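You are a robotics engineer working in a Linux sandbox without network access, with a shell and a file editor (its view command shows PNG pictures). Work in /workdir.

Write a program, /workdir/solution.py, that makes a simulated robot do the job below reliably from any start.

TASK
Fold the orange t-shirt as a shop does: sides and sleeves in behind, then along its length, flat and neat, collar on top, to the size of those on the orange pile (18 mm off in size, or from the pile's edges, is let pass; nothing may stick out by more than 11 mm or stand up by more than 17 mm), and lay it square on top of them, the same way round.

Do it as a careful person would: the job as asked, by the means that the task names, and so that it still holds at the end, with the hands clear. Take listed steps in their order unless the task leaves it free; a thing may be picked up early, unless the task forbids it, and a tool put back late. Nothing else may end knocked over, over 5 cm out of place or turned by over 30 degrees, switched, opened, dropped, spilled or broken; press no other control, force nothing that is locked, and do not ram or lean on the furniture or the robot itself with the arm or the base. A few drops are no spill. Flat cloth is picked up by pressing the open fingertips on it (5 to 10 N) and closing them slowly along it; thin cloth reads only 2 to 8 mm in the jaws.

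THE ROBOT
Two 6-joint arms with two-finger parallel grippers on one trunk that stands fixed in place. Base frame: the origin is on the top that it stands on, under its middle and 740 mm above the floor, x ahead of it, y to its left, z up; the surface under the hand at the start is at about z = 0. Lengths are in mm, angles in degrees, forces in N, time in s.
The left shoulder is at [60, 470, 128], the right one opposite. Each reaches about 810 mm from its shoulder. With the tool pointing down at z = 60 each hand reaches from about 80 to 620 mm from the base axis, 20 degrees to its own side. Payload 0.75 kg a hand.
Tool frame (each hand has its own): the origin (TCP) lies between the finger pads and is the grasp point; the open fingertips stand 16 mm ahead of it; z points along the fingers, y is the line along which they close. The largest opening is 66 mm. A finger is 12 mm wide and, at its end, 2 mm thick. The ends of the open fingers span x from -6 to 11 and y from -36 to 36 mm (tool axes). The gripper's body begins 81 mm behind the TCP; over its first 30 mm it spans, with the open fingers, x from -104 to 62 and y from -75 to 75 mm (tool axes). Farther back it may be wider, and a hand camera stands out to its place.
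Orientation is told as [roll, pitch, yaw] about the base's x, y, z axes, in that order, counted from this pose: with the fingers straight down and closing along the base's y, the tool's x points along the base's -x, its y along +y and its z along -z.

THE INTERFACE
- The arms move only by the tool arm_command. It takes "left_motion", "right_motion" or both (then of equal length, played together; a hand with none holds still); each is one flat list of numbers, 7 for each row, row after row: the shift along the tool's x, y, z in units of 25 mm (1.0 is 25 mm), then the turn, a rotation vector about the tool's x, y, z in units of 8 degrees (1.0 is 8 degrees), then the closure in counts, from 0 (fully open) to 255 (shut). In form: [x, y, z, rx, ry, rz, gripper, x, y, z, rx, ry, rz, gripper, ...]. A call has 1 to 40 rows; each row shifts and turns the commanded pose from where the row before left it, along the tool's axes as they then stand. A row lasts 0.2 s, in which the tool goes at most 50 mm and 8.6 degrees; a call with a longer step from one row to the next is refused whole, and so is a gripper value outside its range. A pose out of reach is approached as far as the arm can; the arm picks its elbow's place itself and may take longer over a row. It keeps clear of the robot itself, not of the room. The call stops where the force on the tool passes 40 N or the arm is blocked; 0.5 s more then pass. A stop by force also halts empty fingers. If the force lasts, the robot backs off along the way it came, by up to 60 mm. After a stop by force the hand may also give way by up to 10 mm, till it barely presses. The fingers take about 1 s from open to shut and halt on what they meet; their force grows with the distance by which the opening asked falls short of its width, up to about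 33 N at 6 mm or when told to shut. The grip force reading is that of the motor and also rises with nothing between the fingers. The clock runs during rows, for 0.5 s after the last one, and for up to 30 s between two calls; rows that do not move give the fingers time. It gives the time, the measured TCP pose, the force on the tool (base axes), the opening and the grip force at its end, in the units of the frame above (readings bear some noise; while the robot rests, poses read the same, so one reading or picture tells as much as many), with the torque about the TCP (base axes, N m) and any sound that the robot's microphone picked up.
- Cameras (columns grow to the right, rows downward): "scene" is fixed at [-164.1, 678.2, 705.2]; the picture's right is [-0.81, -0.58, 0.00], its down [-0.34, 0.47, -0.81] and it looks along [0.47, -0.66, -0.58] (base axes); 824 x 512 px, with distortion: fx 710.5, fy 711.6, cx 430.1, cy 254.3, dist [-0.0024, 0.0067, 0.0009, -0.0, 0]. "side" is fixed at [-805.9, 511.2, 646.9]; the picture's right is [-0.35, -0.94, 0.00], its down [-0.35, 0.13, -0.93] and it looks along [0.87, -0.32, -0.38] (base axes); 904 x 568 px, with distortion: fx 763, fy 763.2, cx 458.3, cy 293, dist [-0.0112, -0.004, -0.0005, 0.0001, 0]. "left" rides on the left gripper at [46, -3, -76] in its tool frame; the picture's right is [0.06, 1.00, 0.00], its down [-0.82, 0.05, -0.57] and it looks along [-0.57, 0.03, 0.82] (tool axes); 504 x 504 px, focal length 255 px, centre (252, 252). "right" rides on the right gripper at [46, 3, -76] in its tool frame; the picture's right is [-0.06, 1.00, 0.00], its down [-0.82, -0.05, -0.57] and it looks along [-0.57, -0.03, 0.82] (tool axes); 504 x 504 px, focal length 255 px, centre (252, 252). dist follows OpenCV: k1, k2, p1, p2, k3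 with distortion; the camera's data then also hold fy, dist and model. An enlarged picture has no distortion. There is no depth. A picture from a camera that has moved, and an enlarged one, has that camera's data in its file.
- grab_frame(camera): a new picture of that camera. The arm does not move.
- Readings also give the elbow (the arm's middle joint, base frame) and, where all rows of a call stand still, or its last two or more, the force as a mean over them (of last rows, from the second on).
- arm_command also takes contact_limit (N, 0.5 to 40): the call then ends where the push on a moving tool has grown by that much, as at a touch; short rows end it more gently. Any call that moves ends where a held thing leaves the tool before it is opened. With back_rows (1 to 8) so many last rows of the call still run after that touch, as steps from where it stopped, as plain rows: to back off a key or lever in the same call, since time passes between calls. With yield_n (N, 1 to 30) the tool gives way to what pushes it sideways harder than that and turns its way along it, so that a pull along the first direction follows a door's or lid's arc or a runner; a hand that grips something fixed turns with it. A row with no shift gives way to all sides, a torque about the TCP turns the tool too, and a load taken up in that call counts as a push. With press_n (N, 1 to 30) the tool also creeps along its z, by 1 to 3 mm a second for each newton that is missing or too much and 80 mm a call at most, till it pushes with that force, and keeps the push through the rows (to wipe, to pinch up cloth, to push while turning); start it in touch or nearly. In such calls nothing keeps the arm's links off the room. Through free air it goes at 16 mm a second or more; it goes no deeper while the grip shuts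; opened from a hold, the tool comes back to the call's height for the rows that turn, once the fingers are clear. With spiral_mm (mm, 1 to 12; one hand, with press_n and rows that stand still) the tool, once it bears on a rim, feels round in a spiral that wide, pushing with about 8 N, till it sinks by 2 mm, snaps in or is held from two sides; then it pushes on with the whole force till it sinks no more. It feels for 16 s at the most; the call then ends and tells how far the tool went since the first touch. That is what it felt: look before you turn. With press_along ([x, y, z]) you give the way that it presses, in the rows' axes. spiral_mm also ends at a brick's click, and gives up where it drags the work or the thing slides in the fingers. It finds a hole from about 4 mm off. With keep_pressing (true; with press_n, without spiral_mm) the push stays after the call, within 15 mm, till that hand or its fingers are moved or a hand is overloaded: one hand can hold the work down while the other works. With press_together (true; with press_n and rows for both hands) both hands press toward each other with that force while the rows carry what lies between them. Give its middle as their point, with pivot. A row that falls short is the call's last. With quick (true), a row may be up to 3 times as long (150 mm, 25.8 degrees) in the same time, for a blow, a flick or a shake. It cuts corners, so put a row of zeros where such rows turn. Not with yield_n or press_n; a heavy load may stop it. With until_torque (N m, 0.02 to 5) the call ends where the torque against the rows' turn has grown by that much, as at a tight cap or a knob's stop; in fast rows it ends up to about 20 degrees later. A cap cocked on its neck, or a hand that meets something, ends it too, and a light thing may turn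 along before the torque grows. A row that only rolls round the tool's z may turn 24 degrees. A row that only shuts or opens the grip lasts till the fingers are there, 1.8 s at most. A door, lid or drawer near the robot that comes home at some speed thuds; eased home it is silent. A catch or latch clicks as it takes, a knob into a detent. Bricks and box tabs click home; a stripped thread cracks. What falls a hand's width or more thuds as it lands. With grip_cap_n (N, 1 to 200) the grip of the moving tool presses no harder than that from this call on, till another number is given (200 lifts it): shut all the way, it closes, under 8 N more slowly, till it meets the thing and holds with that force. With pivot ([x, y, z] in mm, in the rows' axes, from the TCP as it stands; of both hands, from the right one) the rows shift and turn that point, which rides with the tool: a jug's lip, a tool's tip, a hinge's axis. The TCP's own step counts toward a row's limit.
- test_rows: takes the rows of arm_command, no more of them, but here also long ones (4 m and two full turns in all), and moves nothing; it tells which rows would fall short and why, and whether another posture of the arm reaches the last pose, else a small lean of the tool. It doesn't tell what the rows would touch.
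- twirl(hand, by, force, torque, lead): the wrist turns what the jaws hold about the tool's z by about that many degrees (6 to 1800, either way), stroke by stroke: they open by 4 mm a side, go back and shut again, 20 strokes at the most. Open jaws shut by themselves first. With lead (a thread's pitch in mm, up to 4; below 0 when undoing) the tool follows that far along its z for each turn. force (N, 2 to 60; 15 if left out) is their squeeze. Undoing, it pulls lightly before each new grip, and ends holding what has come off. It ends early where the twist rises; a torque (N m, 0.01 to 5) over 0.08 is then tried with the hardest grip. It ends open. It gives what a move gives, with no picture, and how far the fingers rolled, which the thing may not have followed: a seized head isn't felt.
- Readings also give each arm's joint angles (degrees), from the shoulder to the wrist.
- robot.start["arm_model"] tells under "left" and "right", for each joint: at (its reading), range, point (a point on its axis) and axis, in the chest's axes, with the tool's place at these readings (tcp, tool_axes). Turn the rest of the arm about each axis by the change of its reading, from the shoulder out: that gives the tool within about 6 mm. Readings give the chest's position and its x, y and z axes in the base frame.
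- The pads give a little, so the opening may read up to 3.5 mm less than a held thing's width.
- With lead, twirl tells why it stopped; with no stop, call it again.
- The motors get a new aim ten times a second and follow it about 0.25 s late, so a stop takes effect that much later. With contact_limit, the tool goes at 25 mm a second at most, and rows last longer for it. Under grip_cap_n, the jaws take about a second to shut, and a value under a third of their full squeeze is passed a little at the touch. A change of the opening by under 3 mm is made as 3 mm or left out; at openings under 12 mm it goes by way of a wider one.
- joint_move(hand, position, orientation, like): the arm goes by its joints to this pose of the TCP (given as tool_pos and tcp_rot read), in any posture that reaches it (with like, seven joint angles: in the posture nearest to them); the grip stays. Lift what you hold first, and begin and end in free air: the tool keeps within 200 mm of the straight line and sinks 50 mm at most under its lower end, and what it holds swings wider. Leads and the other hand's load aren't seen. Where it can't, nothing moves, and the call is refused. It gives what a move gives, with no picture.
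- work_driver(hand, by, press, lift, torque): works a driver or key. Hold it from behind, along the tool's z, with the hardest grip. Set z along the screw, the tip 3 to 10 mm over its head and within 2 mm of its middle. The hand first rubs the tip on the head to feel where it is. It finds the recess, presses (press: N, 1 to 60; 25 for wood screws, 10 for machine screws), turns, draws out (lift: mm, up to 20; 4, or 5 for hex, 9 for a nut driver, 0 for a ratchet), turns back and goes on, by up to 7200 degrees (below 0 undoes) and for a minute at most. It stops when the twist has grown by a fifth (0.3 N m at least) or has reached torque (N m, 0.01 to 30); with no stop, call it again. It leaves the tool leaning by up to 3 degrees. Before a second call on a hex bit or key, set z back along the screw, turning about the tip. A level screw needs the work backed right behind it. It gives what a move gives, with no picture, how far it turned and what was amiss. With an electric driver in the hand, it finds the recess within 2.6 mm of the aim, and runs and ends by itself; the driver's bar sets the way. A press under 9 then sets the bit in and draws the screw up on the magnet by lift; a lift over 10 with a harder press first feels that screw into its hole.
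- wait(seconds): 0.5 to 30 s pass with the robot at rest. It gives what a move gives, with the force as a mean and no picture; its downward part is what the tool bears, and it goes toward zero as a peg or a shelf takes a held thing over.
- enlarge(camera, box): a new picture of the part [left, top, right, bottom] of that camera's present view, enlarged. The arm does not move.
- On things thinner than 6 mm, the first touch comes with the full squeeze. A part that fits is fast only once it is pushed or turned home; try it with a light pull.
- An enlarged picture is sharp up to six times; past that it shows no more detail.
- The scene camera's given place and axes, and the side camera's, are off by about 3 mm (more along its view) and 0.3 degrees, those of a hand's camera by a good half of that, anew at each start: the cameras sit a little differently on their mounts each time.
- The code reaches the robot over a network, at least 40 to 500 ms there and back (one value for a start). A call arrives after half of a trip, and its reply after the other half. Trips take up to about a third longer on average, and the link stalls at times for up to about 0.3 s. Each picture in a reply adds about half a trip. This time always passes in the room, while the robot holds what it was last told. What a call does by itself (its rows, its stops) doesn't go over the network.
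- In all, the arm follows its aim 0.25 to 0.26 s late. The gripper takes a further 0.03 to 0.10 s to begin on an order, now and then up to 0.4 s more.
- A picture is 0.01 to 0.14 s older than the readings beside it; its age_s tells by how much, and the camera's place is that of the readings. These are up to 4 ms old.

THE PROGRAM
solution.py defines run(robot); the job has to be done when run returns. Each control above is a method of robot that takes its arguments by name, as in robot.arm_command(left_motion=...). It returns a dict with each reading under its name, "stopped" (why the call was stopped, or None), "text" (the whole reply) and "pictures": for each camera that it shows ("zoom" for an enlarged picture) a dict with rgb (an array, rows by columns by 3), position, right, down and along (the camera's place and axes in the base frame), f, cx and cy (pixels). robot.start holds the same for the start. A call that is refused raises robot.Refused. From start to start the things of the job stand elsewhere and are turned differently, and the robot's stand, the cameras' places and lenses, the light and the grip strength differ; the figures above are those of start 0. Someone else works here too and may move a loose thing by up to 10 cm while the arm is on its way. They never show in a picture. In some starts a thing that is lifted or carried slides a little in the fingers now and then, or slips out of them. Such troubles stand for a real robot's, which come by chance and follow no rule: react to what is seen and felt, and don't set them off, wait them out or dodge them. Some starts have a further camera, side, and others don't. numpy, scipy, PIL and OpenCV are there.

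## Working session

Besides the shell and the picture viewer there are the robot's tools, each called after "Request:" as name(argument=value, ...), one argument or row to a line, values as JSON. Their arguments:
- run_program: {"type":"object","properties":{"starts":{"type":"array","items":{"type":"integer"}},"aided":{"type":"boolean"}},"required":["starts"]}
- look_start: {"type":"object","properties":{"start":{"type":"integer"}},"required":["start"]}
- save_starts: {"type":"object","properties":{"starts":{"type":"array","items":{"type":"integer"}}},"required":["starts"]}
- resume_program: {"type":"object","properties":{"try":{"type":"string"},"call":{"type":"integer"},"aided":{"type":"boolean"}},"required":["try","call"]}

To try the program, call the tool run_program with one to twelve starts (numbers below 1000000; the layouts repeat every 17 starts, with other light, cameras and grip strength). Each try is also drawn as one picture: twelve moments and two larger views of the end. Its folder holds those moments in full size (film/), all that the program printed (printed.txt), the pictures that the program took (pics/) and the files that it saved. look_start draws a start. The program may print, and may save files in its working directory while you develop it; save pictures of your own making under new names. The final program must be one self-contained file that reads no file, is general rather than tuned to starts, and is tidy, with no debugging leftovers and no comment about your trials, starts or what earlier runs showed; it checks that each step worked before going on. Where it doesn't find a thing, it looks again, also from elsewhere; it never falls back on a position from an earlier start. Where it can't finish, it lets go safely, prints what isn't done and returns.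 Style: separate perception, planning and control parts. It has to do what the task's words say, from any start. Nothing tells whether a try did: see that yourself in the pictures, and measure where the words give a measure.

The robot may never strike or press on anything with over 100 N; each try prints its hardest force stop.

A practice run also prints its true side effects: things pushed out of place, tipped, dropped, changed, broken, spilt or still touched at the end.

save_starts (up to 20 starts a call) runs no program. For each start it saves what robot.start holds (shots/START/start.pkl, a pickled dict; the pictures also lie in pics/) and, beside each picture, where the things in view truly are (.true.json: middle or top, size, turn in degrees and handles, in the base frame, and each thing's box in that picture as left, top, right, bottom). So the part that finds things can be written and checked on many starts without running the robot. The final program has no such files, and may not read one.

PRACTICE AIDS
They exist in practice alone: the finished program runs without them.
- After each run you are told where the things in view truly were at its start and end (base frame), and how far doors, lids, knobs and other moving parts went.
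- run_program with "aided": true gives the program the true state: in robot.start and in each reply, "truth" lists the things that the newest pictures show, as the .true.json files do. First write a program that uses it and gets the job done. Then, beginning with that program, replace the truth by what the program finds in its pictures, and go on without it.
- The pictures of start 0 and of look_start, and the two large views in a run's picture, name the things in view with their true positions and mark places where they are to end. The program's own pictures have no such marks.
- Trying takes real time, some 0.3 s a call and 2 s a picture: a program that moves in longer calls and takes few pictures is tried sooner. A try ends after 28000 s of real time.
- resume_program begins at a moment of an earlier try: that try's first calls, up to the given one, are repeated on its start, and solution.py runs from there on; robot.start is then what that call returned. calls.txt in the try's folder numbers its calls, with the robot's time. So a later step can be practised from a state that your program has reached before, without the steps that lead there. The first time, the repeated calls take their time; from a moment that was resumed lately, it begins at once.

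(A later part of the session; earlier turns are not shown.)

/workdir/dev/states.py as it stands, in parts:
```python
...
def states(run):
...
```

View /tmp/a.png

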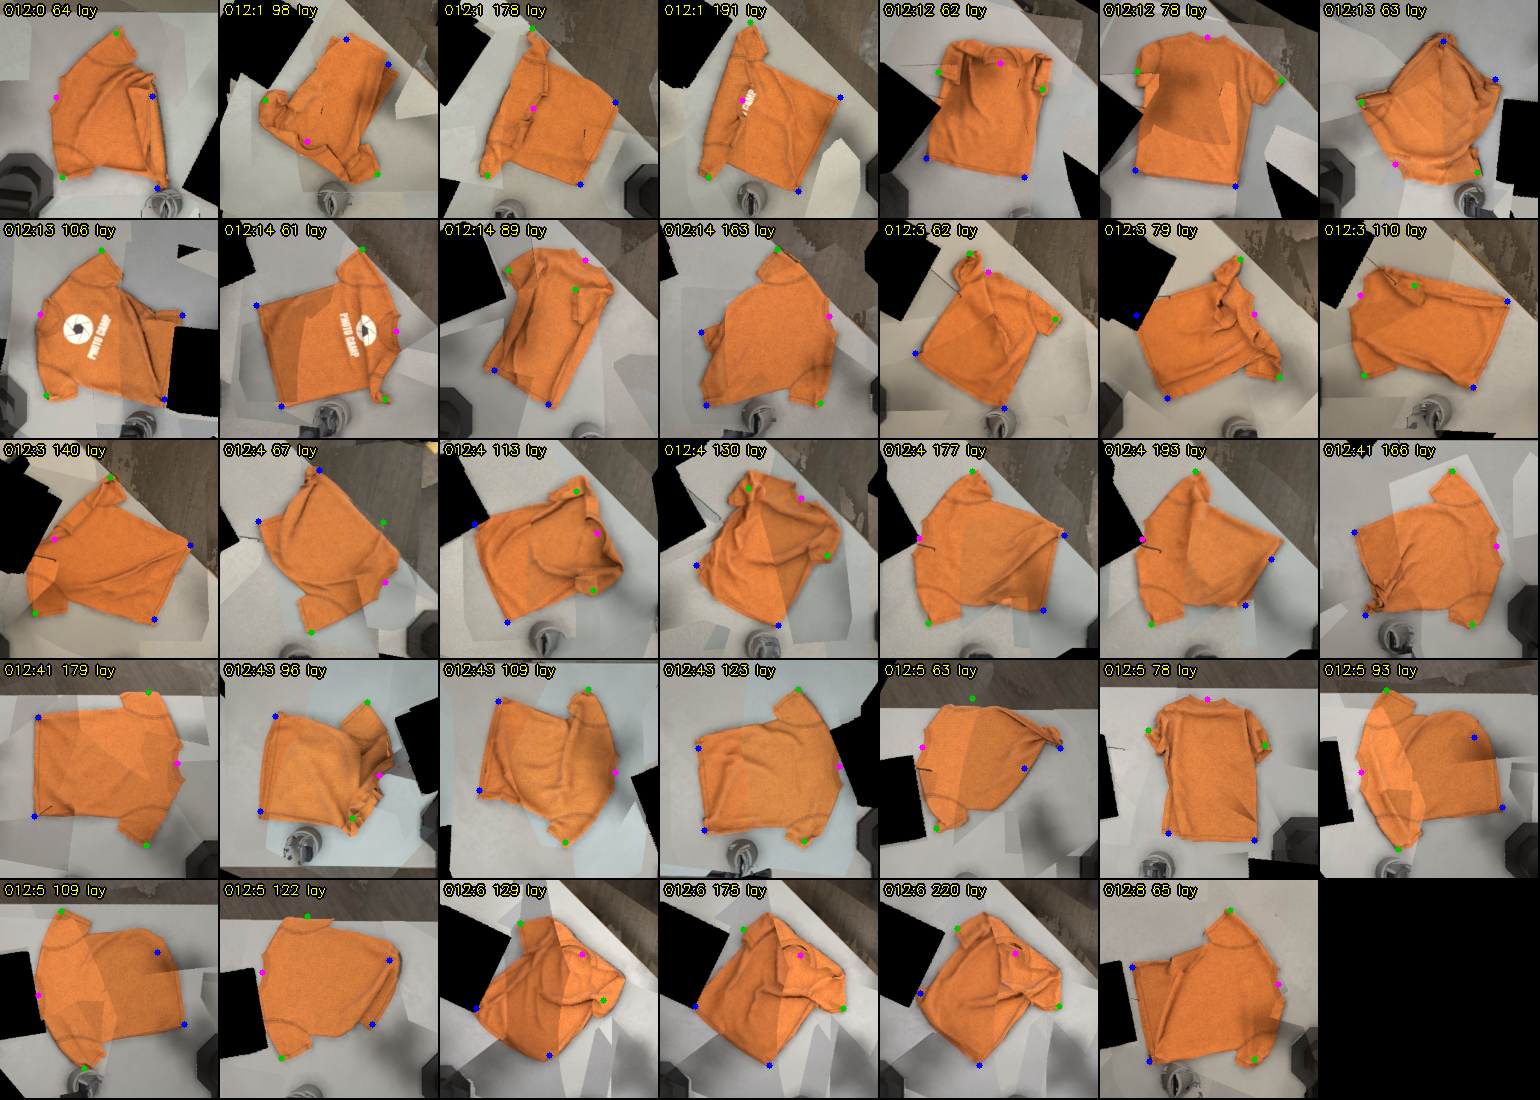

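```bash
cd /workdir; cat > /tmp/v.py <<'E'
import glob,re
for r in sorted(glob.glob('/workdir/runs/012*')):
    L=open(r+'/trace.txt').read().split('\n'); out=[]; cur=[]; n=0
    for l in L:
        if l and l[0].isdigit(): n=int(l.split()[0])
        if l.startswith('# pinched'):
            g=re.findall(r'\] ([\d.]+) \[',l); cur.append('/'.join(g))
        if l.startswith('# shake'): cur.append('span'+l.split()[2])
        if l.startswith('# inspect'):
            if 'shake' in l: out.append((n,cur))
            cur=[]
        if l.startswith('# parts') and out and len(out[-1])==2: out[-1]+=(l[8:l.index(']')+1].replace("'",'').replace('"',''),)
    for o in out: print(r.split('start')[1],*o)
E
python3 /tmp/v.py; grep -h "packet\|strip" runs/012*/trace.txt | grep -A1 "^# inspect" | head -0; for r in 12 8 41; do grep -A1 "^# inspect \(packet\|strip\|first\|final\)" runs/012_start$r/trace.txt | grep -v '^--' | awk '{printf "%s %s | ", $2=="truth"?"top":$3, $NF}'; echo; done
```

```text
0 49 ['7.2', '1.8', '2.7', 'span487.0'] [(half, 1)]
1 52 ['3.0', '2.4', '2.4', 'span463.6'] []
1 85 ['7.0', '1.9', '8.4', 'span425.3'] [collar]
1 132 ['7.3', '7.6', '6.5', 'span345.0'] []
1 164 ['7.3', '3.2', '7.6', 'span449.5'] [hem]
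12 49 ['4.3', '2.0', '3.3', 'span517.7'] [(half, -1), collar]
13 50 ['7.0', '7.8', '7.6', 'span448.6'] [collar]
13 93 ['9.5', '2.2', '2.5', 'span485.3'] [hem]
13 170 ['8.1', '7.8', '3.1', 'span406.4'] []
13 201 ['1.7', '4.5', '2.2', 'span432.4']
14 48 ['7.0', '3.5', '7.4', 'span446.7'] [hem]
14 119 ['2.7', '3.1', '7.0', 'span490.3'] [(half, -1)]
14 149 ['6.6', '3.9', '8.6', 'span474.6'] [collar]
3 49 ['4.8', '4.1', '3.2', 'span459.6'] [collar]
3 170 ['5.5', '6.4', '3.2', 'span503.1']
4 51 ['7.8', '2.1', '2.6', 'span489.4'] [(half, 1), collar]
4 98 ['2.9', '4.4', '3.1', 'span392.9'] [collar]
4 162 ['3.1', '8.1', '7.0', 'span487.6'] [(half, -1), collar]
41 48 ['8.0', '3.0', '2.0', 'span451.2'] []
41 78 ['4.5', '8.5', '2.5', 'span502.8'] [(half, -1)]
41 123 ['5.5', '7.5', '3.5', 'span378.4'] []
41 153 ['3.8', '3.0', '3.2', 'span503.9'] [(half, -1)]
43 48 ['6.1', '2.3', '6.7', 'span402.6'] []
43 80 ['4.9', '2.6', '2.6', 'span442.8'] [hem]
43 171 ['7.5', '6.4', '3.5', 'span407.5'] []
43 204 ['6.1', '3.5', '2.0', 'span413.6']
5 48 ['6.5', '2.8', '2.8', 'span517.3'] [(half, 1)]
5 152 ['3.0', '6.2', '2.8', 'span460.2'] []
5 183 ['4.2', '3.5', '3.5', 'span384.5']
6 52 ['5.0', '2.2', '3.0', 'span508.7'] [(half, -1)]
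6 84 ['3.0', '3.0', '3.0', 'span499.5'] []
6 116 ['3.2', '7.0', '3.2', 'span488.7'] [(half, -1), collar]
6 160 ['7.2', '6.8', '3.0', 'span462.4'] [(half, -1), collar]
6 207 ['2.2', '3.0', '7.0', 'span494.2'] [(half, -1), collar]
8 51 ['7.4', '2.7', '2.7', 'span506.0'] [(half, -1), hem]
first 4 | top 36.0 | strip 4 | top 42.0 | packet 4 | top 43.0 | final 10 | top 81.0 | 
first 4 | top 38.0 | strip 4 | top 40.0 | strip 4 | top 41.0 | strip 4 | top 41.0 | 
first 4 | top 38.0 | first 4 | top 37.0 | strip 4 | top 59.0 | 
```

```bash
cd /workdir; mkdir -p dev/old; cp src/*.py dev/old/; cat > /tmp/v.py <<'E'
exec(open('/workdir/dev/states.py').read())
S=[s for p in ('009*','012*') for r in sorted(glob.glob('/workdir/runs/'+p)) if os.path.exists(r+'/log.pkl') for s in states(r.split('/')[-1])]
print([(s['run'][9:],s['call'],s['truth']['top_z']) for s in S if s['tag']=='lay' and s['truth']])
print(S[-1]['truth'])
E
python3 /tmp/v.py; python3 dev/zoom.py 560 500 012_start12:78,strip,packet; cp /tmp/a.png /tmp/b.png
```

```text
[('0', 64, 39.0), ('1', 98, 33.0), ('1', 178, 35.0), ('1', 191, 28.0), ('12', 62, 39.0), ('12', 78, 30.0), ('13', 63, 34.0), ('13', 106, 29.0), ('14', 61, 35.0), ('14', 89, 29.0), ('14', 163, 31.0), ('3', 62, 39.0), ('3', 79, 39.0), ('3', 110, 32.0), ('3', 140, 31.0), ('4', 67, 43.0), ('4', 113, 45.0), ('4', 130, 46.0), ('4', 177, 28.0), ('4', 193, 41.0), ('41', 166, 37.0), ('41', 179, 23.0), ('43', 96, 48.0), ('43', 109, 42.0), ('43', 123, 27.0), ('5', 63, 43.0), ('5', 78, 37.0), ('5', 93, 36.0), ('5', 109, 29.0), ('5', 122, 36.0), ('6', 129, 44.0), ('6', 175, 44.0), ('6', 220, 50.0), ('8', 65, 26.0)]
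{'name': 'orange t-shirt', 'centre': [425.0, -76.0, 9.0], 'corners': [[380.0, -285.0, 13.0], [640.0, 80.0, 8.0], [463.0, 166.0, 25.0], [232.0, -219.0, 2.0]], 'top_z': 41.0, 'own_corners': [[457.0, 151.0, 22.0], [621.0, 84.0, 15.0], [360.0, -166.0, 8.0], [398.0, -188.0, 19.0]], 'lies_open': 0.5, 'neck': [281.0, -243.0, 2.0]}
```

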